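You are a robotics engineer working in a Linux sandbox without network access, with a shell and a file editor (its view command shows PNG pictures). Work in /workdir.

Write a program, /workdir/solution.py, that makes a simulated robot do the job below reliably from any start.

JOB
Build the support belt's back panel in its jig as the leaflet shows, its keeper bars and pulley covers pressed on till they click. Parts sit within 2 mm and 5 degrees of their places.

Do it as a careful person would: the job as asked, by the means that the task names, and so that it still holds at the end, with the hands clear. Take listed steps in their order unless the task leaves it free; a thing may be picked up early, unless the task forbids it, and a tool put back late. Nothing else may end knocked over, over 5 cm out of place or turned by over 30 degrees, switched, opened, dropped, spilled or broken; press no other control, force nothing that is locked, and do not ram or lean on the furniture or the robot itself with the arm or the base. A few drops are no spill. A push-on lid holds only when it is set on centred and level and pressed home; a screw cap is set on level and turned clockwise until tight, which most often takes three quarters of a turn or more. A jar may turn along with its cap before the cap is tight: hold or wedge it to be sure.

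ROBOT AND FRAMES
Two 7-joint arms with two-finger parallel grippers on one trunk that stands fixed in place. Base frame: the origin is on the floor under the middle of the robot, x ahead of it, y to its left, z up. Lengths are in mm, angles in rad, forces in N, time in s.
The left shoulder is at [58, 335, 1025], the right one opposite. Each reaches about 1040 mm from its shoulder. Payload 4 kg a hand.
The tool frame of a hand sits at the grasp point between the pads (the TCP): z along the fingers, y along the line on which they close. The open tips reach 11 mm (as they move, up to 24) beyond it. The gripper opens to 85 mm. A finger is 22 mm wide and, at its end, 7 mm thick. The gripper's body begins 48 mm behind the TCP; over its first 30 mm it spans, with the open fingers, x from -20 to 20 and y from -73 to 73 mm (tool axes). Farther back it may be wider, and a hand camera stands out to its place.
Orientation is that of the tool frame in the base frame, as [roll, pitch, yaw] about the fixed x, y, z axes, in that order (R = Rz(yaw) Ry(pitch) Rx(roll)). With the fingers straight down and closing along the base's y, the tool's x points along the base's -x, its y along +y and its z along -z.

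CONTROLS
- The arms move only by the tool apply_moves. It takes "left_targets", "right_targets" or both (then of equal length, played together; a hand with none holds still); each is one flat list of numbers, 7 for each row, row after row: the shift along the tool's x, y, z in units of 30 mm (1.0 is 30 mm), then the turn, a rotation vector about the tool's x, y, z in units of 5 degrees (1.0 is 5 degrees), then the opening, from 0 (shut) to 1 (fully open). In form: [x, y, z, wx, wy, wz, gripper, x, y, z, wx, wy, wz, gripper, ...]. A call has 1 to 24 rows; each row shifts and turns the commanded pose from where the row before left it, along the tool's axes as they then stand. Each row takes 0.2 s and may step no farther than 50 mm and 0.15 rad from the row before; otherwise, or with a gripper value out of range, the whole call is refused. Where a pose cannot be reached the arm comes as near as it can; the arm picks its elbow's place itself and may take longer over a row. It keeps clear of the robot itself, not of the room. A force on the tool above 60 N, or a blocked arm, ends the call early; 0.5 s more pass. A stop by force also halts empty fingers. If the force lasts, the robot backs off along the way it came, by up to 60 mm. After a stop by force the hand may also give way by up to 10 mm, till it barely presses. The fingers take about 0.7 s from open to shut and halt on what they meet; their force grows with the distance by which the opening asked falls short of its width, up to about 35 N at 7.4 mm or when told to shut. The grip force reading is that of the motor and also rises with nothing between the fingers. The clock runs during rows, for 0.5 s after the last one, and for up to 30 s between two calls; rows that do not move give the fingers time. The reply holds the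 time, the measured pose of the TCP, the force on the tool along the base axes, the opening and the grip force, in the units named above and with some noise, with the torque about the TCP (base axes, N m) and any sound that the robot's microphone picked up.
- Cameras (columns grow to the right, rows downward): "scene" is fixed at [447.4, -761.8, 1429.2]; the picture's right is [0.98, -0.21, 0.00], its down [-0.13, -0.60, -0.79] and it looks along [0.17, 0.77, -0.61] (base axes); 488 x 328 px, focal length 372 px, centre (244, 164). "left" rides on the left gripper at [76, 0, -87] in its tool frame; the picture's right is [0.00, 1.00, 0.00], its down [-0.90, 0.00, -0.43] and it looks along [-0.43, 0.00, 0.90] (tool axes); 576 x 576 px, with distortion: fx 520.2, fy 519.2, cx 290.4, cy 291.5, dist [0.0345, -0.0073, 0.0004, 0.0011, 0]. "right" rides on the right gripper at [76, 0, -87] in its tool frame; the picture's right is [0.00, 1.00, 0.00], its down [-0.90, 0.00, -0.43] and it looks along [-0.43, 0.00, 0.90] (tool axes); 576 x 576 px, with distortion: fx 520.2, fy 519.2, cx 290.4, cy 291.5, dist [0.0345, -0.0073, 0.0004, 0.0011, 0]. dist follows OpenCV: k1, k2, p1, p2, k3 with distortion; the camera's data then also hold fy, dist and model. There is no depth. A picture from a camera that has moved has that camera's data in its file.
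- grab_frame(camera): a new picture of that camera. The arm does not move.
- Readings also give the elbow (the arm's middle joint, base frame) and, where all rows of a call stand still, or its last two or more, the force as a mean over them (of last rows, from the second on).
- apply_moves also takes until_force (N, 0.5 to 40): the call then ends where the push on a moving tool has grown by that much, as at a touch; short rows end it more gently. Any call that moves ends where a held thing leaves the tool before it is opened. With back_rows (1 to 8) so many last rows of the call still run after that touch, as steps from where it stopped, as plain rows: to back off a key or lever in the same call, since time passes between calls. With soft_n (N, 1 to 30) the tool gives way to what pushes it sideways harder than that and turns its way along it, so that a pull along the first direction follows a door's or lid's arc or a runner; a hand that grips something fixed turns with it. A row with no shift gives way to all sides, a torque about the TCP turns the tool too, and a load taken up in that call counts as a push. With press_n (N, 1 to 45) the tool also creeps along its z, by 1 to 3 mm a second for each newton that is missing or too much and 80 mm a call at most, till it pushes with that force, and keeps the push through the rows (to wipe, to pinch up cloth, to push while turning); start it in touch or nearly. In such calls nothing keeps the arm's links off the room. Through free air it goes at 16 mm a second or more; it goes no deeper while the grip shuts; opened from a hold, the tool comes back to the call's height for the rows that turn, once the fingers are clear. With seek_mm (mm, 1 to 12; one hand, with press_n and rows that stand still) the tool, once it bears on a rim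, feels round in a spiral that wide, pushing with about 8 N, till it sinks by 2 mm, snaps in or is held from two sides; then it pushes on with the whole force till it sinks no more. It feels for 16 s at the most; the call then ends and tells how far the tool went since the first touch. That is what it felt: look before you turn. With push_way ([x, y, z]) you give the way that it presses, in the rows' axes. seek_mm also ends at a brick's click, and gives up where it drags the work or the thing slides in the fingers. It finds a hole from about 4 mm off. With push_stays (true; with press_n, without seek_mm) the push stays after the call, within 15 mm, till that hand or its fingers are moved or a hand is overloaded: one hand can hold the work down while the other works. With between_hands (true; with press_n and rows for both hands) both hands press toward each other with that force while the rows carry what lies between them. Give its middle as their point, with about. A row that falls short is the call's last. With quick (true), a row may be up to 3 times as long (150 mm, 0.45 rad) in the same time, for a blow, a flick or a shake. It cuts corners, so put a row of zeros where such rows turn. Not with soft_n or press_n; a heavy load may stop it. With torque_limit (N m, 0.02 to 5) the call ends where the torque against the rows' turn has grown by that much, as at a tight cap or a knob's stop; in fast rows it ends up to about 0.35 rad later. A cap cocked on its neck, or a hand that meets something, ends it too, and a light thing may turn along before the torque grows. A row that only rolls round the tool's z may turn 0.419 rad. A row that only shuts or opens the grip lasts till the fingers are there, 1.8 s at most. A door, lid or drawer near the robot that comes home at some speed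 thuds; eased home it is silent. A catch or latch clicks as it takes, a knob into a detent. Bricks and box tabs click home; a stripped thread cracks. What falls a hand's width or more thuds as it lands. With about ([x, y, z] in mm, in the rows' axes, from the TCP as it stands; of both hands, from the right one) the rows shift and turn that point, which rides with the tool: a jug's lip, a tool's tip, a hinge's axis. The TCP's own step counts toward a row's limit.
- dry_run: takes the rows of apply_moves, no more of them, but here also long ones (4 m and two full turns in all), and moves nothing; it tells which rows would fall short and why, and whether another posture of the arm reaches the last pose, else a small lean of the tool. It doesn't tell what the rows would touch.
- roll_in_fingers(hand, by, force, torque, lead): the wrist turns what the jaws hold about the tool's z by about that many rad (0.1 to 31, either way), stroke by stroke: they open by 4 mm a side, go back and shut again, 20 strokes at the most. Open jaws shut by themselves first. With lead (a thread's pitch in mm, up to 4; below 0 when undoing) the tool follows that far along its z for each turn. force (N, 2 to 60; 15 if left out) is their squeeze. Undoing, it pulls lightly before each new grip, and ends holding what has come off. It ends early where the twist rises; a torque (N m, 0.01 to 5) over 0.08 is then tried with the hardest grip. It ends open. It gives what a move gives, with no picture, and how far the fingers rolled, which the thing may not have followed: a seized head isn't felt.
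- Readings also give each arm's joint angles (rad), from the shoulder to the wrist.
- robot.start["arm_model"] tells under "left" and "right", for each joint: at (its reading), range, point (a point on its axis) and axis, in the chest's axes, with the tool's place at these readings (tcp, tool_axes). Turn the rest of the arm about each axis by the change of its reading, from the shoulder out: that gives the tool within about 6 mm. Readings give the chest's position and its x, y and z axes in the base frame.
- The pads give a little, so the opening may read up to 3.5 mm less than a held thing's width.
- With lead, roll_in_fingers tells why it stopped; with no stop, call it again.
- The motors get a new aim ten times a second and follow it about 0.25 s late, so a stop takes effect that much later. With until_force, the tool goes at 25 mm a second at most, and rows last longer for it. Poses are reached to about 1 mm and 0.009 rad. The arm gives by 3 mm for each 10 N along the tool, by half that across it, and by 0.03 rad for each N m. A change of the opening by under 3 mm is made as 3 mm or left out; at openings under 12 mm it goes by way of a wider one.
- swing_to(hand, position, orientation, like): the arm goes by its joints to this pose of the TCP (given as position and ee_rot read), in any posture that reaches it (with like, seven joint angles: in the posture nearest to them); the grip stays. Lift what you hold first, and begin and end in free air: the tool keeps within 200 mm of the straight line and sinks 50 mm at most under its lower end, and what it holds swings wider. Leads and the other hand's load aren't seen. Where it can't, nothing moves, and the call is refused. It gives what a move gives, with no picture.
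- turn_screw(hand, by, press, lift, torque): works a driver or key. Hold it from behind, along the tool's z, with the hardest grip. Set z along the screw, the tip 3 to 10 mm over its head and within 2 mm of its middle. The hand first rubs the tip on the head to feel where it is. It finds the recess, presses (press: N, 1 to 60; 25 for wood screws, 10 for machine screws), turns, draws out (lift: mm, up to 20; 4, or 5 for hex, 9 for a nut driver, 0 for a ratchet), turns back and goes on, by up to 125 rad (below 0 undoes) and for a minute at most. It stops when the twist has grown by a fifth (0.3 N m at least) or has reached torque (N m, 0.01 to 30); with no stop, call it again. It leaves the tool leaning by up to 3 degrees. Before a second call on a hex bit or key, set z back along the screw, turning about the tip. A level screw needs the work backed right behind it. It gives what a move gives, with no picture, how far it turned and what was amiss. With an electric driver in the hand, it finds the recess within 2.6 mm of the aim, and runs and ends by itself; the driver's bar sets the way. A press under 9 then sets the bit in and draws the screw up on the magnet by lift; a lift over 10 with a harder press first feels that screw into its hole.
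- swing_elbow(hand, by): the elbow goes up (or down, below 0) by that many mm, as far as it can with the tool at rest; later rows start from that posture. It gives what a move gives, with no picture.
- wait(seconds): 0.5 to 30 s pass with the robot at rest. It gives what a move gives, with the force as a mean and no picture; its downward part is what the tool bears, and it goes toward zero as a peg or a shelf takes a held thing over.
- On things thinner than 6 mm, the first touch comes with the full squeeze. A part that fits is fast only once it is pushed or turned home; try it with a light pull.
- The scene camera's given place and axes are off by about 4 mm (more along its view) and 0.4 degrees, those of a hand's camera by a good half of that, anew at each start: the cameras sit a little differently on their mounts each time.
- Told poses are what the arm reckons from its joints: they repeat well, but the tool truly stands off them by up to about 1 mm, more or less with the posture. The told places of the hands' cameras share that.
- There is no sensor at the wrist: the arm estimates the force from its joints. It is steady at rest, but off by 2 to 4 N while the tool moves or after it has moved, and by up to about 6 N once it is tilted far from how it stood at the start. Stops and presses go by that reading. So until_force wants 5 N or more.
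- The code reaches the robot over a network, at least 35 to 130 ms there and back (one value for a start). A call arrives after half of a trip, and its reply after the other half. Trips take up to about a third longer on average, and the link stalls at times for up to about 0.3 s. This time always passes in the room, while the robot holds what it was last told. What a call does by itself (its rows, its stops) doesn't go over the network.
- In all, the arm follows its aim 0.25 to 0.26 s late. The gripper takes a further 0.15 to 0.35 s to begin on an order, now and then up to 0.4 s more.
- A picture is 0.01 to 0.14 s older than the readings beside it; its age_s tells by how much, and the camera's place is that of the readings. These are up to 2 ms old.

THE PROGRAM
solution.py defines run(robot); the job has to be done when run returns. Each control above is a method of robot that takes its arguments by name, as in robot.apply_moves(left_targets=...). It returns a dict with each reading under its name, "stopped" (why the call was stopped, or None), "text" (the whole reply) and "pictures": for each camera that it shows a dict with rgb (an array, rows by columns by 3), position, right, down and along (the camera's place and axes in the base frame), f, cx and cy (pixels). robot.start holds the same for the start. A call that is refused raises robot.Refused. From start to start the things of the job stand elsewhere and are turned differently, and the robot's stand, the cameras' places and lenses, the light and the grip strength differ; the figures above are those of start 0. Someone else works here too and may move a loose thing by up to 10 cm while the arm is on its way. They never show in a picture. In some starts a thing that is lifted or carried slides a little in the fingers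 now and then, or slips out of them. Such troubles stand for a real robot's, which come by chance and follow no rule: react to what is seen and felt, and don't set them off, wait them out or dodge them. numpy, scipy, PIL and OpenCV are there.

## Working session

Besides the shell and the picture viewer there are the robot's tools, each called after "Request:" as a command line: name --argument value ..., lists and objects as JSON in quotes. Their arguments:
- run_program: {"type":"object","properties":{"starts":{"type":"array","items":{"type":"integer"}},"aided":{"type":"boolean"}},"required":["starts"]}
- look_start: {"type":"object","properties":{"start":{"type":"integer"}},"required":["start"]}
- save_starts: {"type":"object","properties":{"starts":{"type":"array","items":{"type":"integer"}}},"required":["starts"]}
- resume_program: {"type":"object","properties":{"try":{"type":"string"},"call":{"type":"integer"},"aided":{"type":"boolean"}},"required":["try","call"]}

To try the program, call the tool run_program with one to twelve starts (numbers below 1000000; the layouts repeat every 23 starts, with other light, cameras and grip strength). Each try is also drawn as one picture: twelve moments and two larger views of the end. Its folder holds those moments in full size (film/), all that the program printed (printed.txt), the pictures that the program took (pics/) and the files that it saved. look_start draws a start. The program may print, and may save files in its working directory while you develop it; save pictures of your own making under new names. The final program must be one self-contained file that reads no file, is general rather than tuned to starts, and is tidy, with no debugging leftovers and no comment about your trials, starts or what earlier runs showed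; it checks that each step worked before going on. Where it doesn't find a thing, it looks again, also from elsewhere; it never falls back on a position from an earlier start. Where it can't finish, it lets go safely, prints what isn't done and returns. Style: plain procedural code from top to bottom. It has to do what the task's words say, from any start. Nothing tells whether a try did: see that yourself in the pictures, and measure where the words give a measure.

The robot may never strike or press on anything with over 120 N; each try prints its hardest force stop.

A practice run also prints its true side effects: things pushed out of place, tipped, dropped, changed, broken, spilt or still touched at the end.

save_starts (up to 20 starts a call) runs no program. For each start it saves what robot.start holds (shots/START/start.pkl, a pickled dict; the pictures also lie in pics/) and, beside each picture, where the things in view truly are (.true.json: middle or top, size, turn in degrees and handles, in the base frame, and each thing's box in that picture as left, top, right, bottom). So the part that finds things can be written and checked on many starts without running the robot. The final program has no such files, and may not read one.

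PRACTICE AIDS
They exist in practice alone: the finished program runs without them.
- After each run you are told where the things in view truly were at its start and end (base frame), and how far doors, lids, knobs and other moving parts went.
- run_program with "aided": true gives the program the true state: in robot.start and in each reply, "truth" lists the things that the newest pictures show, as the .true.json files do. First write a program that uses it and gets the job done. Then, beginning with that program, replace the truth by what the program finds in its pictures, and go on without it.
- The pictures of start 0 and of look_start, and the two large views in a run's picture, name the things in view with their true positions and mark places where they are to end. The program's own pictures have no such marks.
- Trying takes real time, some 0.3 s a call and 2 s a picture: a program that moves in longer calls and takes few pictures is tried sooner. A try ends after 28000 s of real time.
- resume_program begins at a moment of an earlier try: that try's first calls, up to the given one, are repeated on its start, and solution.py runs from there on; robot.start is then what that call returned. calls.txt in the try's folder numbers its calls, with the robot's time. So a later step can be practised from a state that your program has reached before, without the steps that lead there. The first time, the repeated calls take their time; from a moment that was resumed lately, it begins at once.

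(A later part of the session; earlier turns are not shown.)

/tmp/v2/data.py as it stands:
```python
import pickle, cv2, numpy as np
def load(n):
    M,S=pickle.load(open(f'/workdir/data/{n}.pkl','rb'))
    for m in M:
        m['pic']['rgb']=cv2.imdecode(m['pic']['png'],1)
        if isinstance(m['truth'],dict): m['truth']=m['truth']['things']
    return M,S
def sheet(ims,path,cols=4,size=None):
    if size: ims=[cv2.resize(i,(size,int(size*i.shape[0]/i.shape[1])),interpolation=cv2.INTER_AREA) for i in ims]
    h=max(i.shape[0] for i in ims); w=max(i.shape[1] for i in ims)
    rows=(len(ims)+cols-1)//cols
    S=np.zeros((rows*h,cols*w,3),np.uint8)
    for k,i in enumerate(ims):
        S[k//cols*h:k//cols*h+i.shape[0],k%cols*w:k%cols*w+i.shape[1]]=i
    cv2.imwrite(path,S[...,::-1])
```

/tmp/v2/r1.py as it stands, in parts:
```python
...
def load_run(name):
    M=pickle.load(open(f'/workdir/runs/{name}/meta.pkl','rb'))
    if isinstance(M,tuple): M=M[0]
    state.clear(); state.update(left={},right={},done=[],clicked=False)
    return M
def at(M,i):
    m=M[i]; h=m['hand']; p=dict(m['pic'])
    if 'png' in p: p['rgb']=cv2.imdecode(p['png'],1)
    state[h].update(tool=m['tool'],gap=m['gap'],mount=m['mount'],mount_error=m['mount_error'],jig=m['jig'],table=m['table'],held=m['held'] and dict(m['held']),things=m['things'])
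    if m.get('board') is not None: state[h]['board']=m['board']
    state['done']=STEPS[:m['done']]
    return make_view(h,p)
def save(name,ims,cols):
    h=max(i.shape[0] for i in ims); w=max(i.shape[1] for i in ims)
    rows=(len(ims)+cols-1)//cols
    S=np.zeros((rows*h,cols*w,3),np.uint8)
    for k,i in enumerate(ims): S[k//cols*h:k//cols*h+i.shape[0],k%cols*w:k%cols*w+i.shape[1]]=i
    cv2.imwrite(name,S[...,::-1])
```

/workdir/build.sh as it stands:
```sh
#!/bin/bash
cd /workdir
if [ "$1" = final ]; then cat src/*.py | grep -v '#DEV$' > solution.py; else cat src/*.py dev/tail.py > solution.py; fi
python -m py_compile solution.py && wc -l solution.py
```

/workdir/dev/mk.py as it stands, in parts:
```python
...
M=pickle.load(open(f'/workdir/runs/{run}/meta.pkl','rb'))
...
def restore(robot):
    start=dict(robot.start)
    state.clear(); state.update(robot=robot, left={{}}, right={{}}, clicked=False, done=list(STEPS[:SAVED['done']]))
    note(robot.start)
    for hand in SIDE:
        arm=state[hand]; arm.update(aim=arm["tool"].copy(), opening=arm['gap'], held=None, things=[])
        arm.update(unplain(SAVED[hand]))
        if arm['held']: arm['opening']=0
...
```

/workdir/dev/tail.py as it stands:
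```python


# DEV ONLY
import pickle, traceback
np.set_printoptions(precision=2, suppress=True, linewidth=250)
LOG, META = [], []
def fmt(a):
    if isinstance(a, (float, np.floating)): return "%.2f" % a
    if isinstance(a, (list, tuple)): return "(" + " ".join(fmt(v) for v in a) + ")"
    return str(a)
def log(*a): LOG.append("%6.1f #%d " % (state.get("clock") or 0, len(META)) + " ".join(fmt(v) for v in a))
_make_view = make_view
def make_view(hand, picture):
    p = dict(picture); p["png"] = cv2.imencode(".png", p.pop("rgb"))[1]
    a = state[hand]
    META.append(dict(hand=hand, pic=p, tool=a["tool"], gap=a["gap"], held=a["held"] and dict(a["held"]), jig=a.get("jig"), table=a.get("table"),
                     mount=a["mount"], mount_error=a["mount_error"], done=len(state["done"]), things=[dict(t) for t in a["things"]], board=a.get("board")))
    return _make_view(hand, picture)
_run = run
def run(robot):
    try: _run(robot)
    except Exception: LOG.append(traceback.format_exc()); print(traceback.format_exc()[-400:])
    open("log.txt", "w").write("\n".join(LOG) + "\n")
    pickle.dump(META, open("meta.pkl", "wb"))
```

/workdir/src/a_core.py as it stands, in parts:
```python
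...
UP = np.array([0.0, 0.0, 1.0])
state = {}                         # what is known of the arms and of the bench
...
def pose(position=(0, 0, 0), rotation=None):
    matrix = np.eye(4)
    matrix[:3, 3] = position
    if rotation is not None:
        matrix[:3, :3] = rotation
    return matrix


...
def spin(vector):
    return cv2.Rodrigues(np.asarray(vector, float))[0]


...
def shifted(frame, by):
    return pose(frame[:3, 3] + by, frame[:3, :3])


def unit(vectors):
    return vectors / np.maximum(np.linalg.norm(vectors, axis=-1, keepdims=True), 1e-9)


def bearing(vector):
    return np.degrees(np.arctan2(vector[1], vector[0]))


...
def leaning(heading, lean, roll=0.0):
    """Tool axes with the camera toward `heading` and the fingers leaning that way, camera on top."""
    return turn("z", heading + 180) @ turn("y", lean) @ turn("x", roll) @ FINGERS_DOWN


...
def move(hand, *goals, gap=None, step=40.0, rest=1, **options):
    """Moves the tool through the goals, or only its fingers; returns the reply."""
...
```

```bash
cd /workdir && awk '/#2[0-9] |#3[01] /' runs/016_start1/log.txt | cut -c1-260; cat dev/r1.py; cat dev/mk.py
```

```text
 113.2 #20 misfit wide stay [-0.23  0.36 -0.25] [0.24 0.4  0.9 ] 0.92
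 113.2 #20 ===== wide stay [ 0. 19. 14.]
 116.7 #21 survey [739.94 310.01 747.12] ((keeper bar [792. 357. 748.] 0.90) (narrow stay [668. 334. 746.] 0.86) (narrow stay [685. 229. 747.] 0.85) (wide stay [677. 281. 746.] 0.80) (keeper bar [869. 399. 746.] 0.62))
 126.7 #23 part [675.43 279.64 747.34] 9.40 0.00 (0.36 True 30 [ 0.42 -0.   -0.91 -3.85 -0.   33.5 ])
 129.3 #24 hover [-0.01  0.16 -0.  ] [-0.   -0.    0.04] 0.02
 129.3 #24 SETBACK the wide stay no longer lies where it did
 134.5 #25 survey [671.9  279.5  747.12] ((keeper bar [793. 357. 748.] 0.91) (narrow stay [668. 334. 747.] 0.84) (narrow stay [686. 230. 747.] 0.82) (wide stay [675. 311. 746.] 0.81) (keeper bar [869. 399. 745.] 0.65) (wide stay [677.  84. 748.] 0.51))
 144.4 #27 part [672.51 309.85 747.34] 9.58 0.00 (17.99 False 30 [ 0.42  0.37 -0.83 -3.85 -8.98 34.21])
 150.6 #28 hover [-0.26 -0.28 -0.01] [-0.04  0.02 -0.12] 0.79
 156.3 #28   move left [669.2 304.3 787.5] off [-0.73  4.38  5.96] 
 156.3 #28 gripped 5.90 [-0.8   4.27  5.94] [-2.2  3.5  8.4]
 156.3 #28 SETBACK the wide stay is not between the fingers
 160.5 #28   move left [670.8 295.9 790.3] off [ 1.01 -4.88 -5.67] 
 164.4 #29 survey [669.2  304.3  747.12] ((keeper bar [792. 356. 748.] 0.89) (narrow stay [668. 334. 747.] 0.88) (narrow stay [685. 229. 746.] 0.81) (wide stay [674. 313. 752.] 0.70) (wide stay [870. 394. 748.] 0.63) (wide stay [677.  84. 748.] 0.51))
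 173.4 #31 not confirmed [673.76 313.34 751.85]
from env import *
import pickle
def load_run(name):
    M=pickle.load(open(f'/workdir/runs/{name}/meta.pkl','rb'))
    if isinstance(M,tuple): M=M[0]
    state.clear(); state.update(left={},right={},done=[],clicked=False)
    return M
def at(M,i):
    m=M[i]; h=m['hand']; p=dict(m['pic'])
    if 'png' in p: p['rgb']=cv2.imdecode(p['png'],1)
    state[h].update(tool=m['tool'],gap=m['gap'],mount=m['mount'],mount_error=m['mount_error'],jig=m['jig'],table=m['table'],held=m['held'] and dict(m['held']),things=m['things'])
    if m.get('board') is not None: state[h]['board']=m['board']
    state['done']=STEPS[:m['done']]
    return make_view(h,p)
def save(name,ims,cols):
    h=max(i.shape[0] for i in ims); w=max(i.shape[1] for i in ims)
    rows=(len(ims)+cols-1)//cols
    S=np.zeros((rows*h,cols*w,3),np.uint8)
    for k,i in enumerate(ims): S[k//cols*h:k//cols*h+i.shape[0],k%cols*w:k%cols*w+i.shape[1]]=i
    cv2.imwrite(name,S[...,::-1])
"""mk.py RUN PICINDEX BODYFILE: builds a solution that resumes with the state at that picture."""
import sys,pickle,glob,base64
import numpy as np
run,i,body=sys.argv[1],int(sys.argv[2]),sys.argv[3]
M=pickle.load(open(f'/workdir/runs/{run}/meta.pkl','rb'))
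calls=[l.split() for l in open(f'/workdir/runs/{run}/calls.txt')]
grabs=[c for c in calls if c[-1]=='grab_frame']
print('call',grabs[i-len(M)])
S={'done':M[i]['done']}
def plain(v):
    if isinstance(v,np.ndarray): return ('A',v.tolist())
    if isinstance(v,dict): return {k:plain(x) for k,x in v.items()}
    if isinstance(v,list): return [plain(x) for x in v]
    if isinstance(v,np.generic): return v.item()
    return v
for h in ('left','right'):
    ms=[m for m in M[:i+1] if m['hand']==h]
    later=[m for m in M if m['hand']==h and m['table'] is not None]
    m=ms[-1] if ms and ms[-1]['table'] is not None else later[0]
    S[h]=plain({k:m[k] for k in ('held','jig','table','mount','mount_error','things','board') if m[k] is not None})
src=''.join(open(f).read() for f in sorted(glob.glob('/workdir/src/*.py')))
src+=f'''
SAVED={S!r}
def unplain(v):
    if isinstance(v,tuple): return np.array(v[1])
    if isinstance(v,dict): return {{k:unplain(x) for k,x in v.items()}}
    if isinstance(v,list): return [unplain(x) for x in v]
    return v
def restore(robot):
    start=dict(robot.start)
    state.clear(); state.update(robot=robot, left={{}}, right={{}}, clicked=False, done=list(STEPS[:SAVED['done']]))
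    note(robot.start)
    for hand in SIDE:
        arm=state[hand]; arm.update(aim=arm["tool"].copy(), opening=arm['gap'], held=None, things=[])
        arm.update(unplain(SAVED[hand]))
        if arm['held']: arm['opening']=0
'''+open(body).read()+open('/workdir/dev/tail.py').read()
open('/workdir/solution.py','w').write(src)
```

View /workdir/runs/016_start1/film.png

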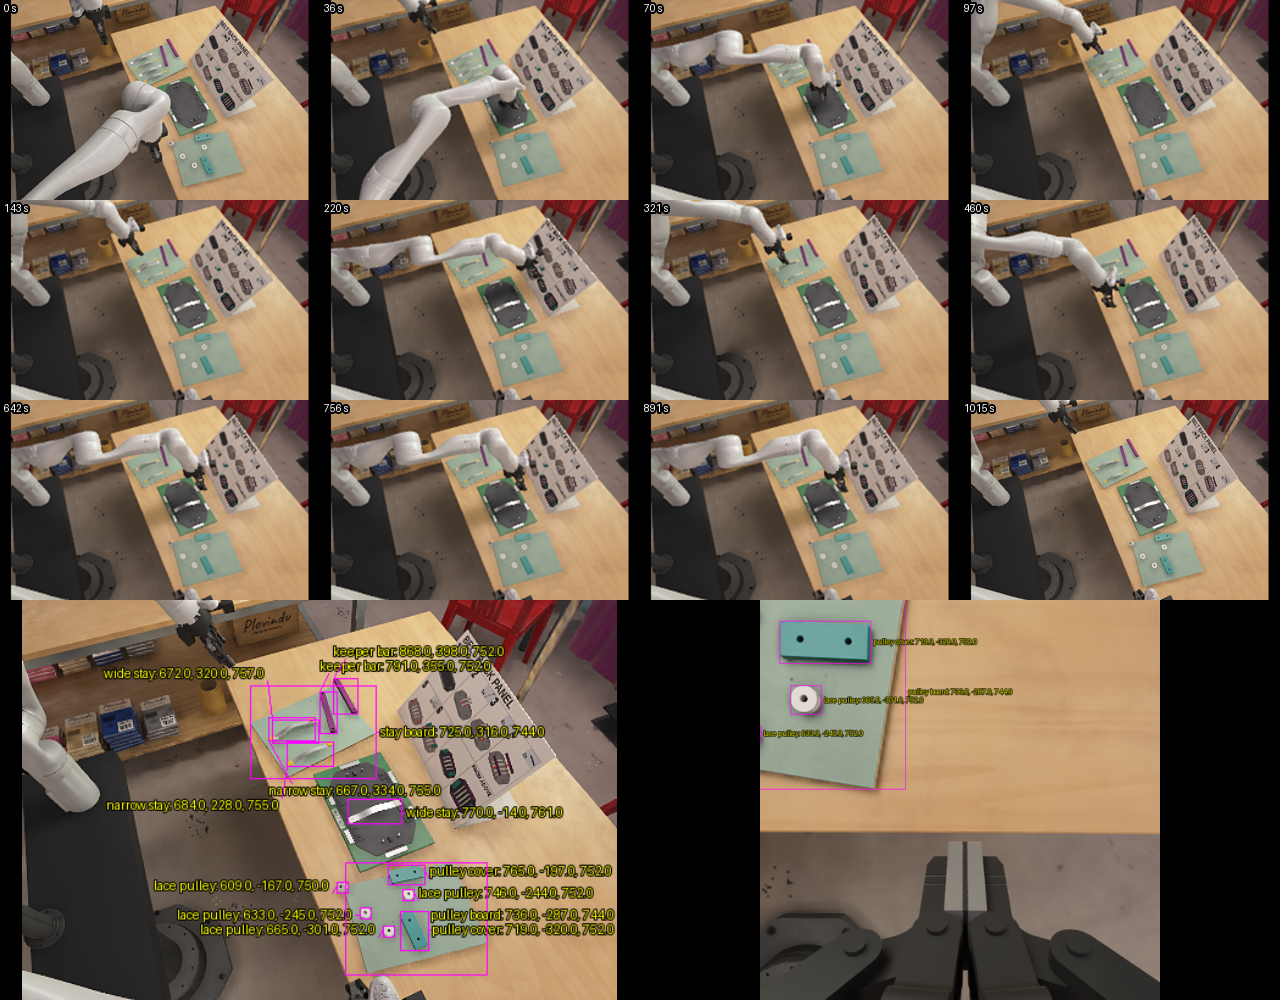

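```bash
cd /workdir && awk '/#4[6-9] |#5[0-9] /' runs/016_start4/log.txt | grep -v survey | cut -c1-200; echo; awk '/#4[1-7] |#6[3-9] |#7[0-8] /' runs/016_start3/log.txt | grep -v "survey\| move " | cut -c1-200
```

```text
 234.1 #48 part [760.33 284.7  747.74] 78.53 0.00 (3.82 True 30 [ 0.57 -0.   -0.82 -8.1   0.   27.56])
 239.8 #49 hover [ 0.42 -0.35 -0.  ] [ 0.   -0.01 -0.01] 0.96
 244.4 #49 gripped 18.00 [-0.34 -0.31  0.09] [ 3.3  0.7 -1.2]
 251.4 #49   move left [699.4  62.1 817.8] off [-0.05  4.46 -0.13] stopped in row 24 (left hand): the held thing left the tool; the commanded pose is now the
 251.4 #49 SETBACK the keeper bar is not between the fingers
 266.2 #52 part [689.62  81.12 755.39] 8.21 4.64 (4.92 True 30 [  0.71  -0.    -0.71 -44.1    0.    26.33])
 270.9 #53 hover [-0.25 -0.4   0.3 ] [ 0.   -0.21 -0.07] 0.90
 275.5 #53 gripped 18.00 [ 0.23  0.15 -0.3 ] [0.5 0.6 0.4]
 281.0 #53   move left [686.9  14.6 815.5] off [-56.28  15.56  -0.7 ] stopped in row 18 (left hand): the held thing left the tool; the commanded pose is now the
 281.0 #53 SETBACK the keeper bar is not between the fingers
 296.5 #56 part [703.51  17.86 765.25] -43.86 9.90 (4.85 True 30 [  0.71  -0.    -0.71 -44.1    0.    26.33])
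 302.3 #57 hover [ 0.16 -0.87  0.14] [ 0.01 -0.13 -0.14] 0.89
 307.0 #57 gripped 18.00 [-0.07  0.   -0.57] [-2.9  1.1  0.2]
 312.4 #58 held [ 0.37  0.48 -0.  ] [-0.   -0.    0.05] 0.90 loose z -0.3 pitch -0.7 
 312.4 #58 shell [721.68 -46.4  739.88] -1.24 [ 2.24 -1.9   0.14]
 314.3 #59 held [ 0.03 -0.02  0.  ] [-0.   -0.   -0.01] 0.90 loose z 0.0 pitch -0.5 
 314.3 #59 shell [721.61 -46.59 739.49] -1.00 [-0.07 -0.19 -0.39]
 317.4 #59   move left [789.1  -3.1 786.3] off [ 0.82 -0.    2.81] stopped in row 10 (left hand): the force on the tool changed by as much as was asked; the 
 317.4 #59 insert keeper bar 0 short 2.3 [ 0.82 -0.  ] [-1.6 -0.2  1. ]
 327.8 #59   move left [790.6 -47.6 794.8] off [0.1  0.13 4.04] stopped in row 6 (left hand): the force on the tool changed by as much as was asked; the c
 327.8 #59 press from 2.0 False
 329.6 #59 pressed 0 22 [-0.   -0.07  1.44] [-2.3  1.5 19.8] False
 329.6 #59 press from 1.4 False
 331.8 #59    heard: snap
 331.8 #59   move left [790.3 -47.4 793.6] off [-0.2  0.4 -0.6] stopped in row 6 (left hand): the arm was blocked; the commanded pose is now the measured 
 331.8 #59 pressed 0 34 [-0.2   0.33  0.84] [-2.2  1.3  2.9] True

 210.9 #43 part [635.87 283.09 747.76] 5.83 0.00 (0.35 True 25 [ 0.42 -0.   -0.91 -3.88  0.   33.58])
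 213.1 #44 hover [-0.   -0.12 -0.  ] [ 0.   -0.   -0.01] 0.01
 213.1 #44 SETBACK the narrow stay no longer lies where it did
 228.8 #47 part [666.65 197.35 747.76] 26.25 0.00 (0.49 True 25 [ 0.42 -0.   -0.91 -3.88  0.   33.58])
 327.6 #65 part [842.35 306.28 747.07] -66.05 9.94 (12.74 False 31 [  0.64   0.11  -0.76 -18.14  -2.67  26.8 ])
 341.0 #66 hover [-0.05 -0.4  -0.13] [-0.18  0.05 -0.01] 0.91
 346.6 #66 gripped 18.80 [ 0.47 -0.26  0.66] [1.1 0.8 1.7]
 348.3 #66 lay down [636.24 303.33 748.58] 0.00
 373.6 #69 part [636.56 303.54 747.76] -1.34 0.00 (0.46 True 30 [ 0.42 -0.   -0.91 -3.85  0.   28.  ])
 375.7 #70 hover [ 0.05  0.08 -0.05] [-0.01 -0.04  0.03] 0.94
 380.1 #70 gripped 17.90 [0.24 0.39 0.14] [-1.   0.6  0.5]
 386.2 #71 held [-0.1  -0.44  0.  ] [-0.   -0.   -0.04] 0.93 loose z 0.2 pitch -0.2 
 386.2 #71 shell [720.36 -44.99 740.15] -0.18 [0.33 0.23 0.86]
 387.6 #72 held [ 0.01 -0.    0.  ] [ 0. -0.  0.] 0.93 loose z 0.1 pitch -0.2 
 387.6 #72 shell [720.22 -45.19 740.26] -0.07 [-0.14 -0.2   0.12]
 401.3 #72 insert keeper bar 0 short 7.1 [ 17.61 130.09] [-2.5 -0.1  0.5]
 402.0 #73 held [0.14 0.04 0.96] [ 0.5  -4.15  0.02] 0.92 loose z 1.0 pitch -4.1 SLID
 402.0 #73 shell [720.4  -44.71 739.99] -0.26 [ 0.18  0.48 -0.27]
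 406.9 #73 insert keeper bar 1 short 8.5 [ 18.74 128.21] [-2.1 -0.2  1. ]
 407.9 #74 held [ 0.53 -0.03  0.01] [ 0.   -0.    0.31] 0.90 loose z 0.1 pitch -1.4 
 407.9 #74 shell [720.36 -45.71 740.47] -0.26 [-0.05 -1.    0.48]
 413.2 #74 insert keeper bar 2 short 5.8 [ 19.94 126.31] [-2.6  0.4  2.4]
 414.1 #75 held [0.55 0.01 0.01] [ 0.   -0.    0.12] 0.91 loose z 0.2 pitch -2.6 
 414.1 #75 shell [720.48 -45.83 740.13] -0.29 [ 0.12 -0.12 -0.34]
 418.3 #75 insert keeper bar 3 short 4.4 [ 19.13 123.65] [-0.9  0.4 -0.9]
 426.3 #75 press from -2.3 False
 428.1 #75 pressed 0 22 [-1.83  0.77 -8.45] [-0.1 -0.7 21.3] False
 434.1 #75 press from -2.1 False
 435.9 #75 pressed 0 34 [-1.63  1.57 -8.65] [ 1.4  0.  30.3] False
 441.9 #75 press from -2.0 False
 443.6 #75 pressed 0 45 [-2.23  1.17 -8.95] [ 0.9  0.9 32.6] False
 449.8 #75 press from -2.0 False
 451.6 #75 pressed 0.36 45 [-1.69  1.45 -8.89] [ 2.2 -0.4 35.6] False
 459.0 #75 press from -1.5 False
 460.8 #75 pressed -0.36 45 [-2.45  0.36 -9.01] [ 0.1 -0.5 30.6] False
 467.7 #75 press from -2.1 False
 469.5 #75 pressed 0 45 [-1.63  1.17 -8.65] [ 1.2 -0.6 33.6] False
 474.6 #77 misfit keeper bar [-0.33  3.12  2.76] [0.37 3.33 4.06] 0.10
```

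```bash
cd /workdir && awk '/#3[1-9] |#4[0-8] /' runs/016_start2/log.txt | grep -v "survey\| move " | cut -c1-170
```

```text
 164.9 #31 part [608.15 251.1  746.64] 4.68 0.00 (0.41 True 25 [ 0.42 -0.   -0.91 -3.88  0.   33.58])
 167.8 #32 hover [-0.19 -0.2   0.05] [-0.04 -0.03 -0.07] 0.76
 172.3 #32 gripped 12.80 [-0.31 -0.47  0.38] [0.  0.3 1.7]
 178.7 #33 held [-0.51  0.2   2.22] [0.17 0.42 0.06] 0.94 loose z 2.2 pitch 0.4 SLID
 178.7 #33 shell [719.03 -95.15 739.23] -0.06 [-0.51 -0.2   0.2 ]
 181.1 #34 held [ 0.2  -0.02  0.  ] [ 0.   -0.    0.05] 0.96 loose z 1.3 pitch -0.0 
 181.1 #34 shell [718.94 -95.21 739.3 ] -0.11 [-0.08 -0.05  0.07]
 183.3 #34 insert narrow stay 0 short 3.6 [ 0.35 -0.56] [-2.9 -0.1  7.1]
 184.3 #35 held [-0.21 -0.04  1.85] [-0.19  3.42 -0.06] 0.96 loose z 1.9 pitch 3.4 SLID
 184.3 #35 shell [719.33 -95.23 739.11] -0.11 [ 0.39 -0.03 -0.18]
 186.7 #35 insert narrow stay 1 short 3.0 [-0.37  0.24] [ 0.  -0.6  3.1]
 187.7 #36 held [-1.12 -0.02 -0.  ] [-0.    0.   -0.09] 0.97 loose z 0.2 pitch 1.2 
 187.7 #36 shell [718.91 -95.02 739.44] -0.19 [-0.43  0.21  0.32]
 189.9 #36 insert narrow stay 2 short 2.7 [ 0.29 -0.1 ] [-1.2  0.3  6.1]
 191.1 #37 held [-0.24 -0.01 -0.  ] [0.   0.   0.06] 0.97 loose z 0.4 pitch 1.4 
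 191.1 #37 shell [719.62 -95.19 739.27] -0.31 [ 0.71 -0.16 -0.17]
 193.4 #37 insert narrow stay 3 short 2.7 [-0.36  0.44] [-2.2  0.1  6.8]
 194.6 #38 held [ 0.07  0.01 -0.  ] [0.   0.   0.02] 0.97 loose z -0.9 pitch -0.9 
 194.6 #38 shell [720.25 -95.53 738.43] -0.20 [ 0.63 -0.34 -0.84]
 196.9 #38 insert narrow stay 4 short 3.8 [-0.82  0.13] [-0.9 -1.   1.7]
 197.9 #39 held [-0.02  0.03 -0.  ] [0.   0.   0.08] 0.97 loose z 0.5 pitch 1.7 
 197.9 #39 shell [720.14 -95.85 738.35] -0.16 [-0.11 -0.32 -0.08]
 200.2 #39 insert narrow stay 5 short 5.4 [-0.67 -0.33] [-5.4  0.7  2.3]
 201.2 #40 held [ 0.51 -0.   -0.  ] [0.   0.   0.22] 0.97 loose z -0.4 pitch -0.1 
 201.2 #40 shell [720.15 -95.91 738.45] -0.26 [ 0.02 -0.07  0.1 ]
 203.5 #40 insert narrow stay 6 short 3.8 [-0.06  0.4 ] [-1.7  0.   1.9]
 204.5 #41 held [-0.43 -0.01 -0.  ] [-0.  0. -0.] 0.98 loose z 0.0 pitch 0.5 
 204.5 #41 shell [719.97 -95.82 738.73] -0.23 [-0.18  0.1   0.28]
 206.5 #41 insert narrow stay 7 short 6.5 [-0.42 -0.42] [-0.2  0.5  2.9]
 207.7 #41 lay down [586.12 -91.24 739.44] 0.00
 234.6 #44 part [586.51 -92.59 738.64] -89.94 0.00 (0.60 True 25 [ 0.42 -0.   -0.91 -3.88  0.   33.58])
 238.3 #45 hover [-0.72  0.5  -0.02] [ 0.    0.03 -0.05] 0.85
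 243.0 #45 gripped 12.80 [-0.21 -0.71 -0.12] [ 0.4  0.7 -1.5]
 249.2 #46 held [0.28 0.13 0.  ] [ 0.   -0.    0.12] 0.94 loose z 1.7 pitch 0.5 
 249.2 #46 shell [719.8  -95.8  738.11] -0.08 [-0.17  0.02 -0.61]
 251.6 #47 held [ 0.2  -0.06  0.  ] [ 0.   -0.    0.07] 0.97 loose z 1.2 pitch -1.3 
 251.6 #47 shell [720.12 -95.85 738.08] -0.24 [ 0.32 -0.05 -0.03]
 254.0 #47 insert narrow stay 0 short 0.7 [0.36 0.11] [-0.9 -1.9  5. ]
```

```bash
cd /workdir && awk '/#7[0-3] /' runs/016_start3/log.txt | grep " move " | cut -c1-260; grep -n "" runs/016_start3/calls.txt | awk '$2>378 || $3>378' | head -0; ls runs/016_start3; awk '{print}' runs/016_start3/calls.txt | sed -n 228,245p
```

```text
 385.5 #70   move left [644.5  77.7 817.8] off [ -6.57 118.98   0.33] 
 386.2 #70   move left [644.5  77.7 818. ] off [ -6.57 118.98   0.53] 
 387.6 #71   move left [643.   71.8 816.4] off [ -8.84 113.05  19.07] 
 401.3 #72   move left [669.3  88.5 793.5] off [ 18.27 121.36  -4.02] stopped in row 10 (left hand): the force on the tool changed by as much as was asked; the 
 402.0 #72   move left [669.4  86.  794.3] off [ 17.71 127.59  -3.14] 
 406.9 #73   move left [670.8  85.5 793.9] off [ 6.18 35.01 -0.56] stopped in row 20 (left hand): the force on the tool changed by as much as was asked; the 
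 407.9 #73   move left [669.7  82.7 793. ] off [ 17.64 125.41  -3.37] 
calls.txt
film
film.png
log.txt
meta.pkl
pics
printed.txt
solution.py
228 385.5 s apply_moves
229 386.2 s apply_moves
230 386.3 s grab_frame
231 387.6 s apply_moves
232 387.6 s grab_frame
233 393.3 s apply_moves
234 398.7 s apply_moves
235 401.3 s apply_moves
236 402.0 s apply_moves
237 402.1 s grab_frame
238 406.9 s apply_moves
239 407.9 s apply_moves
240 407.9 s grab_frame
241 409.2 s apply_moves
242 413.2 s apply_moves
243 414.1 s apply_moves
244 414.2 s grab_frame
245 418.3 s apply_moves
```

```bash
cd /workdir && cat > dev/body1.py <<'EOF'
def run(robot):
    print(robot.start['text'][:900])
    print(robot.start['left_joint angles'], robot.start['left_elbow'])
    m=robot.start.get('arm_model')
    r=robot.dry_run(left_targets=[0,0,0,0,0,0,0])
    print(r['text'][:300])
EOF
cp solution.py /tmp/sol_bak.py; cp dev/body1.py solution.py; python - <<'EOF'
import pickle
s=pickle.load(open('/workdir/shots/0/start.pkl','rb'))
for h in ('left','right'):
    m=s['arm_model'][h]
    print(h, m.keys() if isinstance(m,dict) else type(m))
    print(m)
EOF
sed -n 222,228p runs/016_start3/calls.txt
```

```text
left dict_keys(['at', 'range', 'point', 'axis', 'slides', 'tcp', 'tool_axes'])
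{'at': [-0.3159, 0.3838, -0.72833, 1.48336, 0.25726, 1.37218, 2.71503], 'range': [[-3.05433, 3.05433], [-2.19911, 2.19911], [-3.05433, 3.05433], [0.03491, 2.53073], [-3.05433, 3.05433], [-2.04204, 2.04204], [-3.05433, 3.05433]], 'point': [[60.0, 330.0, -128.4], [58.3, 335.1, 0.0], [131.2, 365.6, 195.1], [203.8, 384.4, 391.8], [387.5, 294.0, 352.2], [482.0, 250.9, 331.3], [481.9, 250.8, 163.8]], 'axis': [[0.0, 0.0, -1.0], [-0.3107, 0.9505, 0.0], [0.3558, 0.1163, 0.9273], [0.3547, 0.9012, -0.2492], [0.8924, -0.4058, -0.1974], [0.414, 0.9103, 0.0003], [0.0, 0.0004, -1.0]], 'slides': [False, False, False, False, False, False, False], 'tcp': [481.9, 250.8, 21.8], 'tool_axes': [[-1.0, 0.0004, 0.0], [0.0004, 1.0, 0.0004], [0.0, 0.0004, -1.0]]}
right dict_keys(['at', 'range', 'point', 'axis', 'slides', 'tcp', 'tool_axes'])
{'at': [0.09564, 0.34156, -0.56898, 1.37218, 0.18186, 1.48056, 2.48587], 'range': [[-3.05433, 3.05433], [-2.19911, 2.19911], [-3.05433, 3.05433], [0.03491, 2.53073], [-3.05433, 3.05433], [-2.04204, 2.04204], [-3.05433, 3.05433]], 'point': [[60.0, -330.0, -128.4], [60.5, -335.4, 0.0], [131.3, -335.0, 198.2], [197.7, -323.2, 397.6], [358.6, -191.8, 379.9], [442.2, -127.4, 370.3], [442.0, -127.3, 202.8]], 'axis': [[0.0, 0.0, 1.0], [-0.0954, 0.9954, 0.0], [-0.3334, -0.032, -0.9422], [-0.5857, 0.7902, 0.1805], [-0.7901, -0.6063, 0.0906], [-0.6088, 0.7933, 0.0003], [0.0006, 0.0001, 1.0]], 'slides': [False, False, False, False, False, False, False], 'tcp': [441.9, -127.3, 60.8], 'tool_axes': [[-1.0, 0.0011, 0.0006], [0.0011, 1.0, -0.0001], [-0.0006, -0.0001, -1.0]]}
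222 375.7 s apply_moves
223 375.8 s grab_frame
224 376.8 s apply_moves
225 378.6 s apply_moves
226 380.1 s apply_moves
227 381.9 s apply_moves
228 385.5 s apply_moves
```

Request:
resume_program --try "runs/016_start3" --call 228

```text
start 3: the program ran to its end; ended at 386 s after 1 calls; force stops 0; side effects: panel keeper is still touched; picture: runs/017_start3/film.png
truly, at the start (base frame, mm): wide stay middle [631.0, 337.0, 755.0], turned -84.0 degrees; wide stay middle [642.0, 230.0, 755.0], turned -84.0 degrees; narrow stay middle [636.0, 283.0, 755.0], turned -84.0 degrees; narrow stay middle [613.0, 164.0, 755.0], turned -73.0 degrees; lace pulley middle [535.0, -216.0, 744.0], turned -158.0 degrees; lace pulley middle [545.0, -283.0, 750.0], turned 91.0 degrees; lace pulley middle [749.0, -362.0, 752.0], turned 3.0 degrees; lace pulley middle [558.0, -370.0, 752.0], turned 127.0 degrees; keeper bar middle [758.0, 270.0, 752.0], turned -84.0 degrees; pulley cover middle [729.0, -284.0, 752.0], turned 77.0 degrees; keeper bar middle [843.0, 306.0, 752.0], turned -66.0 degrees; pulley cover middle [817.0, -309.0, 752.0], turned -154.0 degrees; stay board middle [694.0, 263.0, 744.0], turned -84.0 degrees; pulley board middle [690.0, -330.0, 744.0], turned -90.0 degrees; back shell middle [720.0, -45.0, 760.0], turned -90.0 degrees; panel jig middle [720.0, -45.0, 748.0], turned -90.0 degrees
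truly, at the end (base frame, mm): wide stay middle [721.0, -65.0, 761.0], turned -90.0 degrees; wide stay middle [721.0, -26.0, 761.0], turned -90.0 degrees; narrow stay middle [721.0, 8.0, 761.0], turned -90.0 degrees; narrow stay middle [720.0, -99.0, 761.0], turned -90.0 degrees; lace pulley middle [545.0, -283.0, 750.0], turned 91.0 degrees; lace pulley middle [749.0, -362.0, 752.0], turned 3.0 degrees; lace pulley middle [558.0, -370.0, 752.0], turned 127.0 degrees; keeper bar middle [789.0, -45.0, 763.0], turned -90.0 degrees; pulley cover middle [729.0, -284.0, 752.0], turned 77.0 degrees; keeper bar middle [645.0, 77.0, 794.0], turned -60.0 degrees; pulley cover middle [817.0, -309.0, 752.0], turned -154.0 degrees; back shell middle [720.0, -45.0, 760.0], turned -90.0 degrees; panel jig middle [720.0, -45.0, 748.0], turned -90.0 degrees; stay board middle [694.0, 263.0, 744.0], turned -84.0 degrees; pulley board middle [690.0, -330.0, 744.0], turned -90.0 degrees; leaflet middle [979.0, -75.0, 873.0], turned -87.0 degrees
clock: 385.5
left_position: [644.5, 77.8, 817.8]
left_ee_rot: [3.126, -0.326, -1.035]
left_force: [-0.5, -0.1, -0.4]
left_moment: [-0.15, 0.03, 0.05]
left_finger_gap: 17.9
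left_grip_force: 43.5
left_joint angles: [-0.236, 1.557, -1.791, 1.363, -1.524, -1.463, 3.054]
left_elbow: [466.0, 441.1, 1036.9]
left hand out of reach, approached as far as the arm can: row 12 (row 12: joint 7 at its end (1 is at the shoulder); short by 11.0 mm and 0.052 rad)
right_position: [541.0, -449.9, 981.3]
right_ee_rot: [3.138, -0.436, 0.001]
right_force: [-2.6, 0.0, 0.1]
right_moment: [-0.05, -0.42, 0.08]
right_finger_gap: 0.0
right_grip_force: 35.7
right_joint angles: [0.091, 0.269, 0.527, 1.904, -0.497, 0.649, 0.74]
right_elbow: [174.8, -326.1, 1430.1]
left joints allow a turn about the tool's z of: [0.0, -6.109]
chest position: [0.1, -0.1, 1024.7]
chest axes: [[1.0, 0.0, 0.0], [0.0, 1.0, 0.0], [0.0, 0.0, 
[-0.236, 1.557, -1.791, 1.363, -1.524, -1.463, 3.054] [466.0, 441.1, 1036.9]
every row is in reach
```

```bash
cd /workdir && cat > dev/body1.py <<'EOF'
def show(tag, r):
    print(tag, r['clock'], r['left_position'], r['left_joint angles'], r['left_elbow'], r['left_finger_gap'], r['stopped'], [l for l in r['text'].splitlines() if 'reach' in l or 'heard' in l])
def run(robot):
    restore(robot)
    arm=state['left']
    show('up', move('left', shifted(arm['aim'], 160*UP)))
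    goal=pose((540, 450, 980), leaning(0, 25))
    like=[-0.091, 0.269, -0.527, 1.904, 0.497, 0.649, -0.74]
    try:
        r=robot.swing_to(hand='left', position=[float(v) for v in goal[:3,3]], orientation=[float(v) for v in Rotation.from_matrix(goal[:3,:3]).as_euler('xyz')], like=like)
        show('swing', r); print(r['text'][-600:])
    except robot.Refused as e:
        print('refused', e)
        show('park', move('left', goal))
        try:
            r=robot.swing_to(hand='left', position=[float(v) for v in goal[:3,3]], orientation=[float(v) for v in Rotation.from_matrix(goal[:3,:3]).as_euler('xyz')], like=like)
            show('swing', r)
        except robot.Refused as e: print('refused', e)
EOF
cd dev && python mk.py 016_start3 70 body1.py
```

```text
call ['230', '386.3', 's', 'grab_frame']Traceback (most recent call last):
  File "/workdir/dev/mk.py", line 19, in <module>
    m=ms[-1] if ms and ms[-1]['table'] is not None else later[0]
                                                        ~~~~~^^^
IndexError: list index out of range
```

Request:
resume_program --try "runs/016_start3" --call 228

```text
start 3: the program ran to its end; ended at 386 s after 1 calls; force stops 0; side effects: panel keeper is still touched; picture: runs/018_start3/film.png
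truly, at the start (base frame, mm): wide stay middle [631.0, 337.0, 755.0], turned -84.0 degrees; wide stay middle [642.0, 230.0, 755.0], turned -84.0 degrees; narrow stay middle [636.0, 283.0, 755.0], turned -84.0 degrees; narrow stay middle [613.0, 164.0, 755.0], turned -73.0 degrees; lace pulley middle [535.0, -216.0, 744.0], turned -158.0 degrees; lace pulley middle [545.0, -283.0, 750.0], turned 91.0 degrees; lace pulley middle [749.0, -362.0, 752.0], turned 3.0 degrees; lace pulley middle [558.0, -370.0, 752.0], turned 127.0 degrees; keeper bar middle [758.0, 270.0, 752.0], turned -84.0 degrees; pulley cover middle [729.0, -284.0, 752.0], turned 77.0 degrees; keeper bar middle [843.0, 306.0, 752.0], turned -66.0 degrees; pulley cover middle [817.0, -309.0, 752.0], turned -154.0 degrees; stay board middle [694.0, 263.0, 744.0], turned -84.0 degrees; pulley board middle [690.0, -330.0, 744.0], turned -90.0 degrees; back shell middle [720.0, -45.0, 760.0], turned -90.0 degrees; panel jig middle [720.0, -45.0, 748.0], turned -90.0 degrees
truly, at the end (base frame, mm): wide stay middle [721.0, -65.0, 761.0], turned -90.0 degrees; wide stay middle [721.0, -26.0, 761.0], turned -90.0 degrees; narrow stay middle [721.0, 8.0, 761.0], turned -90.0 degrees; narrow stay middle [720.0, -99.0, 761.0], turned -90.0 degrees; lace pulley middle [545.0, -283.0, 750.0], turned 91.0 degrees; lace pulley middle [749.0, -362.0, 752.0], turned 3.0 degrees; lace pulley middle [558.0, -370.0, 752.0], turned 127.0 degrees; keeper bar middle [789.0, -45.0, 763.0], turned -90.0 degrees; pulley cover middle [729.0, -284.0, 752.0], turned 77.0 degrees; keeper bar middle [645.0, 77.0, 794.0], turned -60.0 degrees; pulley cover middle [817.0, -309.0, 752.0], turned -154.0 degrees; back shell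 middle [720.0, -45.0, 760.0], turned -90.0 degrees; panel jig middle [720.0, -45.0, 748.0], turned -90.0 degrees; stay board middle [694.0, 263.0, 744.0], turned -84.0 degrees; pulley board middle [690.0, -330.0, 744.0], turned -90.0 degrees; leaflet middle [979.0, -75.0, 873.0], turned -87.0 degrees
clock: 385.5
left_position: [644.5, 77.8, 817.8]
left_ee_rot: [3.126, -0.326, -1.035]
left_force: [-0.5, -0.1, -0.4]
left_moment: [-0.15, 0.03, 0.05]
left_finger_gap: 17.9
left_grip_force: 43.5
left_joint angles: [-0.236, 1.557, -1.791, 1.363, -1.524, -1.463, 3.054]
left_elbow: [466.0, 441.1, 1036.9]
left hand out of reach, approached as far as the arm can: row 12 (row 12: joint 7 at its end (1 is at the shoulder); short by 11.0 mm and 0.052 rad)
right_position: [541.0, -449.9, 981.3]
right_ee_rot: [3.138, -0.436, 0.001]
right_force: [-2.6, 0.0, 0.1]
right_moment: [-0.05, -0.42, 0.08]
right_finger_gap: 0.0
right_grip_force: 35.7
right_joint angles: [0.091, 0.269, 0.527, 1.904, -0.497, 0.649, 0.74]
right_elbow: [174.8, -326.1, 1430.1]
left joints allow a turn about the tool's z of: [0.0, -6.109]
chest position: [0.1, -0.1, 1024.7]
chest axes: [[1.0, 0.0, 0.0], [0.0, 1.0, 0.0], [0.0, 0.0, 
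[-0.236, 1.557, -1.791, 1.363, -1.524, -1.463, 3.054] [466.0, 441.1, 1036.9]
every row is in reach
```

```bash
cd /workdir/dev && python - <<'EOF'
s=open('mk.py').read()
s=s.replace("    m=ms[-1] if ms and ms[-1]['table'] is not None else later[0]\n","    m=ms[-1] if ms and ms[-1]['table'] is not None else later[0] if later else dict(ms[-1],table=M[i]['table'],jig=M[i]['jig'])\n")
open('mk.py','w').write(s)
EOF
python mk.py 016_start3 70 body1.py && tail -c 300 ../solution.py
```

```text
call ['230', '386.3', 's', 'grab_frame']
rd=a.get("board")))
    return _make_view(hand, picture)
_run = run
def run(robot):
    try: _run(robot)
    except Exception: LOG.append(traceback.format_exc()); print(traceback.format_exc()[-400:])
    open("log.txt", "w").write("\n".join(LOG) + "\n")
    pickle.dump(META, open("meta.pkl", "wb"))
```

Request:
resume_program --try "runs/016_start3" --call 228

```text
start 3: the program ran to its end; ended at 389 s after 4 calls; force stops 0; side effects: panel keeper is still touched; picture: runs/019_start3/film.png
truly, at the start (base frame, mm): wide stay middle [631.0, 337.0, 755.0], turned -84.0 degrees; wide stay middle [642.0, 230.0, 755.0], turned -84.0 degrees; narrow stay middle [636.0, 283.0, 755.0], turned -84.0 degrees; narrow stay middle [613.0, 164.0, 755.0], turned -73.0 degrees; lace pulley middle [535.0, -216.0, 744.0], turned -158.0 degrees; lace pulley middle [545.0, -283.0, 750.0], turned 91.0 degrees; lace pulley middle [749.0, -362.0, 752.0], turned 3.0 degrees; lace pulley middle [558.0, -370.0, 752.0], turned 127.0 degrees; keeper bar middle [758.0, 270.0, 752.0], turned -84.0 degrees; pulley cover middle [729.0, -284.0, 752.0], turned 77.0 degrees; keeper bar middle [843.0, 306.0, 752.0], turned -66.0 degrees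; pulley cover middle [817.0, -309.0, 752.0], turned -154.0 degrees; stay board middle [694.0, 263.0, 744.0], turned -84.0 degrees; pulley board middle [690.0, -330.0, 744.0], turned -90.0 degrees; back shell middle [720.0, -45.0, 760.0], turned -90.0 degrees; panel jig middle [720.0, -45.0, 748.0], turned -90.0 degrees
truly, at the end (base frame, mm): wide stay middle [721.0, -65.0, 761.0], turned -90.0 degrees; wide stay middle [721.0, -26.0, 761.0], turned -90.0 degrees; narrow stay middle [721.0, 8.0, 761.0], turned -90.0 degrees; narrow stay middle [720.0, -99.0, 761.0], turned -90.0 degrees; lace pulley middle [545.0, -283.0, 750.0], turned 91.0 degrees; lace pulley middle [749.0, -362.0, 752.0], turned 3.0 degrees; lace pulley middle [558.0, -370.0, 752.0], turned 127.0 degrees; keeper bar middle [789.0, -45.0, 763.0], turned -90.0 degrees; pulley cover middle [729.0, -284.0, 752.0], turned 77.0 degrees; keeper bar middle [544.0, 450.0, 957.0], turned 0.0 degrees; pulley cover middle [817.0, -309.0, 752.0], turned -154.0 degrees; pulley board middle [690.0, -330.0, 744.0], turned -90.0 degrees; stay board middle [694.0, 263.0, 744.0], turned -84.0 degrees
up 386.2 [643.8, 77.3, 847.2] [-0.216, 1.55, -1.88, 1.344, -1.51, -1.55, 3.06] [468.0, 434.1, 1039.9] 17.9 None ['left hand out of reach, approached as far as the arm can: row 1 (row 1: joint 7 at its end (1 is at the shoulder); short by 10.0 mm and 0.0 rad)']
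refused it found no way there; nothing moved
park 389.4 [540.1, 450.4, 980.4] [-1.049, 1.318, -2.084, 1.868, -1.637, -1.698, 2.264] [249.2, 689.1, 1136.1] 17.9 None []
refused it found no way there; nothing moved
```

```bash
cd /workdir && cat > dev/body1.py <<'EOF'
import pickle
MODEL=%r
def tool_at(hand, angles):
    model = MODEL[hand]
    frame = pose(model["tcp"], np.transpose(model["tool_axes"]))
    for point, axis, change in list(zip(model["point"], model["axis"], angles - model["at"]))[::-1]:
        frame = pose(point, spin(change * unit(np.array(axis)))) @ shifted(frame, np.negative(point))
    return shifted(frame, (0,0,1024.8))
def show(tag, r):
    print(tag, r['clock'], r['left_position'], r['left_joint angles'], r['left_elbow'], r['left_finger_gap'], r['stopped'], [l[:90] for l in r['text'].splitlines() if 'reach' in l or 'heard' in l])
def run(robot):
    restore(robot)
    arm=state['left']
    r=move('left', shifted(arm['aim'], 30*UP))
    goal=pose((540, 450, 980), leaning(0, 25))
    like=np.array([-0.091, 0.269, -0.527, 1.904, 0.497, 0.649, -0.74])
    r=move('left', goal); show('park', r)
    q=np.array(r['left_joint angles']); print(tool_at('left',q)[:3,3], tool_at('left',like)[:3,3])
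    for share in np.arange(1,5)/4:
        a=q+(like-q)*share; t=tool_at('left',a)
        try:
            r=robot.swing_to(hand='left', position=t[:3,3].tolist(), orientation=Rotation.from_matrix(t[:3,:3]).as_euler('xyz').tolist(), like=a.tolist())
            show('swing', r)
        except robot.Refused as e: print('refused', e, t[:3,3])
    print(r['text'][-300:])
EOF
python - <<'EOF'
import pickle
s=pickle.load(open('/workdir/shots/0/start.pkl','rb'))
t=open('/workdir/dev/body1.py').read().replace('%r',repr(s['arm_model']))
open('/workdir/dev/body1.py','w').write(t)
print([k for k in s.keys()])
EOF
cd dev && python mk.py 016_start3 70 body1.py
```

```text
['stopped', 'text', 'clock', 'left_position', 'left_ee_rot', 'left_force', 'left_moment', 'left_finger_gap', 'left_grip_force', 'left_joint angles', 'left_elbow', 'right_position', 'right_ee_rot', 'right_force', 'right_moment', 'right_finger_gap', 'right_grip_force', 'right_joint angles', 'right_elbow', 'chest position', 'chest axes', 'pictures', 'arm_model']
call ['230', '386.3', 's', 'grab_frame']
```

Request:
resume_program --try "runs/016_start3" --call 228

```text
start 3: the program ran to its end; ended at 403 s after 6 calls; force stops 0; side effects: panel keeper is still touched; picture: runs/020_start3/film.png
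truly, at the start (base frame, mm): wide stay middle [631.0, 337.0, 755.0], turned -84.0 degrees; wide stay middle [642.0, 230.0, 755.0], turned -84.0 degrees; narrow stay middle [636.0, 283.0, 755.0], turned -84.0 degrees; narrow stay middle [613.0, 164.0, 755.0], turned -73.0 degrees; lace pulley middle [535.0, -216.0, 744.0], turned -158.0 degrees; lace pulley middle [545.0, -283.0, 750.0], turned 91.0 degrees; lace pulley middle [749.0, -362.0, 752.0], turned 3.0 degrees; lace pulley middle [558.0, -370.0, 752.0], turned 127.0 degrees; keeper bar middle [758.0, 270.0, 752.0], turned -84.0 degrees; pulley cover middle [729.0, -284.0, 752.0], turned 77.0 degrees; keeper bar middle [843.0, 306.0, 752.0], turned -66.0 degrees; pulley cover middle [817.0, -309.0, 752.0], turned -154.0 degrees; stay board middle [694.0, 263.0, 744.0], turned -84.0 degrees; pulley board middle [690.0, -330.0, 744.0], turned -90.0 degrees; back shell middle [720.0, -45.0, 760.0], turned -90.0 degrees; panel jig middle [720.0, -45.0, 748.0], turned -90.0 degrees
truly, at the end (base frame, mm): wide stay middle [721.0, -65.0, 761.0], turned -90.0 degrees; wide stay middle [721.0, -26.0, 761.0], turned -90.0 degrees; narrow stay middle [721.0, 8.0, 761.0], turned -90.0 degrees; narrow stay middle [720.0, -99.0, 761.0], turned -90.0 degrees; lace pulley middle [545.0, -283.0, 750.0], turned 91.0 degrees; lace pulley middle [749.0, -362.0, 752.0], turned 3.0 degrees; lace pulley middle [558.0, -370.0, 752.0], turned 127.0 degrees; keeper bar middle [789.0, -45.0, 763.0], turned -90.0 degrees; pulley cover middle [729.0, -284.0, 752.0], turned 77.0 degrees; keeper bar middle [532.0, 210.0, 961.0], turned 0.0 degrees; pulley cover middle [817.0, -309.0, 752.0], turned -154.0 degrees; stay board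 middle [694.0, 263.0, 744.0], turned -84.0 degrees; pulley board middle [690.0, -330.0, 744.0], turned -90.0 degrees; back shell middle [720.0, -45.0, 760.0], turned -90.0 degrees; panel jig middle [720.0, -45.0, 748.0], turned -90.0 degrees
park 390.9 [541.9, 451.3, 979.2] [-1.045, 1.328, -2.089, 1.861, -1.63, -1.707, 2.276] [251.2, 690.1, 1131.1] 17.9 None []
[541.89 451.54 978.72] [528.26 210.26 984.08]
swing 393.9 [713.4, 315.1, 1072.0] [-0.819, 0.984, -1.618, 1.871, -1.122, -1.021, 1.468] [289.0, 591.1, 1263.2] 17.9 None []
swing 397.2 [706.0, 96.7, 1122.4] [-0.555, 0.771, -1.269, 1.881, -0.527, -0.51, 0.705] [299.9, 490.8, 1330.9] 17.9 None []
swing 400.1 [589.4, 23.3, 1025.9] [-0.328, 0.534, -0.918, 1.895, 0.072, 0.054, -0.096] [256.0, 404.9, 1390.1] 17.9 None []
swing 403.4 [528.1, 210.1, 984.2] [-0.058, 0.265, -0.487, 1.902, 0.48, 0.648, -0.73] [167.1, 342.0, 1432.1] 17.9 None []
ght_moment: [-0.15, -0.34, 0.07]
right_finger_gap: 0.0
right_grip_force: 34.8
right_joint angles: [0.091, 0.269, 0.527, 1.904, -0.497, 0.649, 0.74]
right_elbow: [174.8, -326.1, 1430.1]
chest position: [0.1, -0.1, 1024.7]
chest axes: [[1.0, 0.0, 0.0], [0.0, 1.0, 0.0], [0.0, 0.0, 1.0]]
stops so far: 1
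```

```bash
cd /workdir && ./build.sh && cat dev/env.py && grep "#6[1-4] " runs/016_start4/log.txt | cut -c1-250 && cd dev && cat > q1.py <<'EOF'
from r1 import *
M=load_run('016_start4')
ims=[]
for i in (61,62,63):
    v=at(M,i); im=np.clip(v['image'],0,255).astype(np.uint8).copy(); ims.append(im)
save('/workdir/pics/q1.png',ims,3)
v=at(M,64); arm=state['left']
print(arm['board'][:3,3], bearing(arm['board'][:3,0]), [(t['kind'],t['pose'][:3,3].round(1),round(bearing(t['pose'][:3,0]),1)) for t in arm['things']], arm['table'])
EOF
python q1.py
```

```text
1361 solution.py
import sys,glob,time
for f in sorted(glob.glob('/workdir/src/*.py')): exec(compile(open(f).read(),f,'exec'))
from data import *
np.set_printoptions(precision=2,suppress=True,linewidth=200)
class Fake: pass
def begin(n):
    M,S=load(n); r=Fake(); r.start=S; wake(r); return M
def mv(m):
    state[m['hand']].update(tool=m['tool'],gap=m['gap']); return make_view(m['hand'],m['pic'])
def get(M,h,tag): return [m for m in M if m['hand']==h and m['tag']==tag][0]
def draw(view,items,scale=1,mask=False,crop=None):
    im=np.clip(view['image'],0,255).astype(np.uint8)
    if mask: im=np.where(view['clear'][...,None]>0,im,im//2+np.uint8([60,0,0]))
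    im=cv2.resize(im,None,fx=scale,fy=scale,interpolation=cv2.INTER_CUBIC)
    allp=[]
    for shape,frame in items:
        pts,px,nn,tt=shown_edges(view,shape,frame); allp.append(px)
        for p,t in zip(px,tt):
            cv2.circle(im,tuple(np.round(((p+.5)*scale-.5)*8).astype(int)),8 if scale>1 else 5,(255,0,0) if t.any() else (0,0,255),-1,cv2.LINE_AA,3)
    if crop:
        p=np.vstack(allp); c=(p.min(0)+p.max(0))/2 if len(p) else np.array([288,288])
        im=cv2.getRectSubPix(im,(crop,crop),tuple(float(v) for v in c*scale))
    return im
KIND={'wide stay':'wide stay','narrow stay':'narrow stay','keeper bar':'keeper bar','lace pulley':'pulley','pulley cover':'cover','stay board':'stay board','pulley board':'pulley board','panel jig':'jig'}
def truths(M):
    T={}
    for m in M:
        for k in m['truth']:
            if k['name'] in KIND:
                L=T.setdefault(KIND[k['name']],[])
                if not any(np.linalg.norm(np.subtract(k['centre'],o['centre']))<3 for o in L): L.append(k)
    return T
log=lambda *a:None
 335.7 #61 misfit keeper bar [ 0.25 -0.09  1.59] [0.27 0.3  2.12] 0.85
 335.7 #61 ===== keeper bar [-69.   0.  18.]
 338.9 #62 survey [692.56 258.29 747.44] ((keeper bar [838. 341. 746.] 0.88) (wide stay [817. -43. 748.] 0.59) (wide stay [629. -51. 748.] 0.56))
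 348.5 #64 part [839.3  341.92 739.74] -90.09 0.00 None
[675.2  271.43 739.52] -0.5221554493857954 [('keeper bar', array([839.3, 341.9, 739.7]), np.float64(-90.1)), ('wide stay', array([816.8, -42.8, 747.6]), np.float64(86.4)), ('wide stay', array([629. , -51.4, 747.9]), np.float64(88.4))] 739.7420245710306
```

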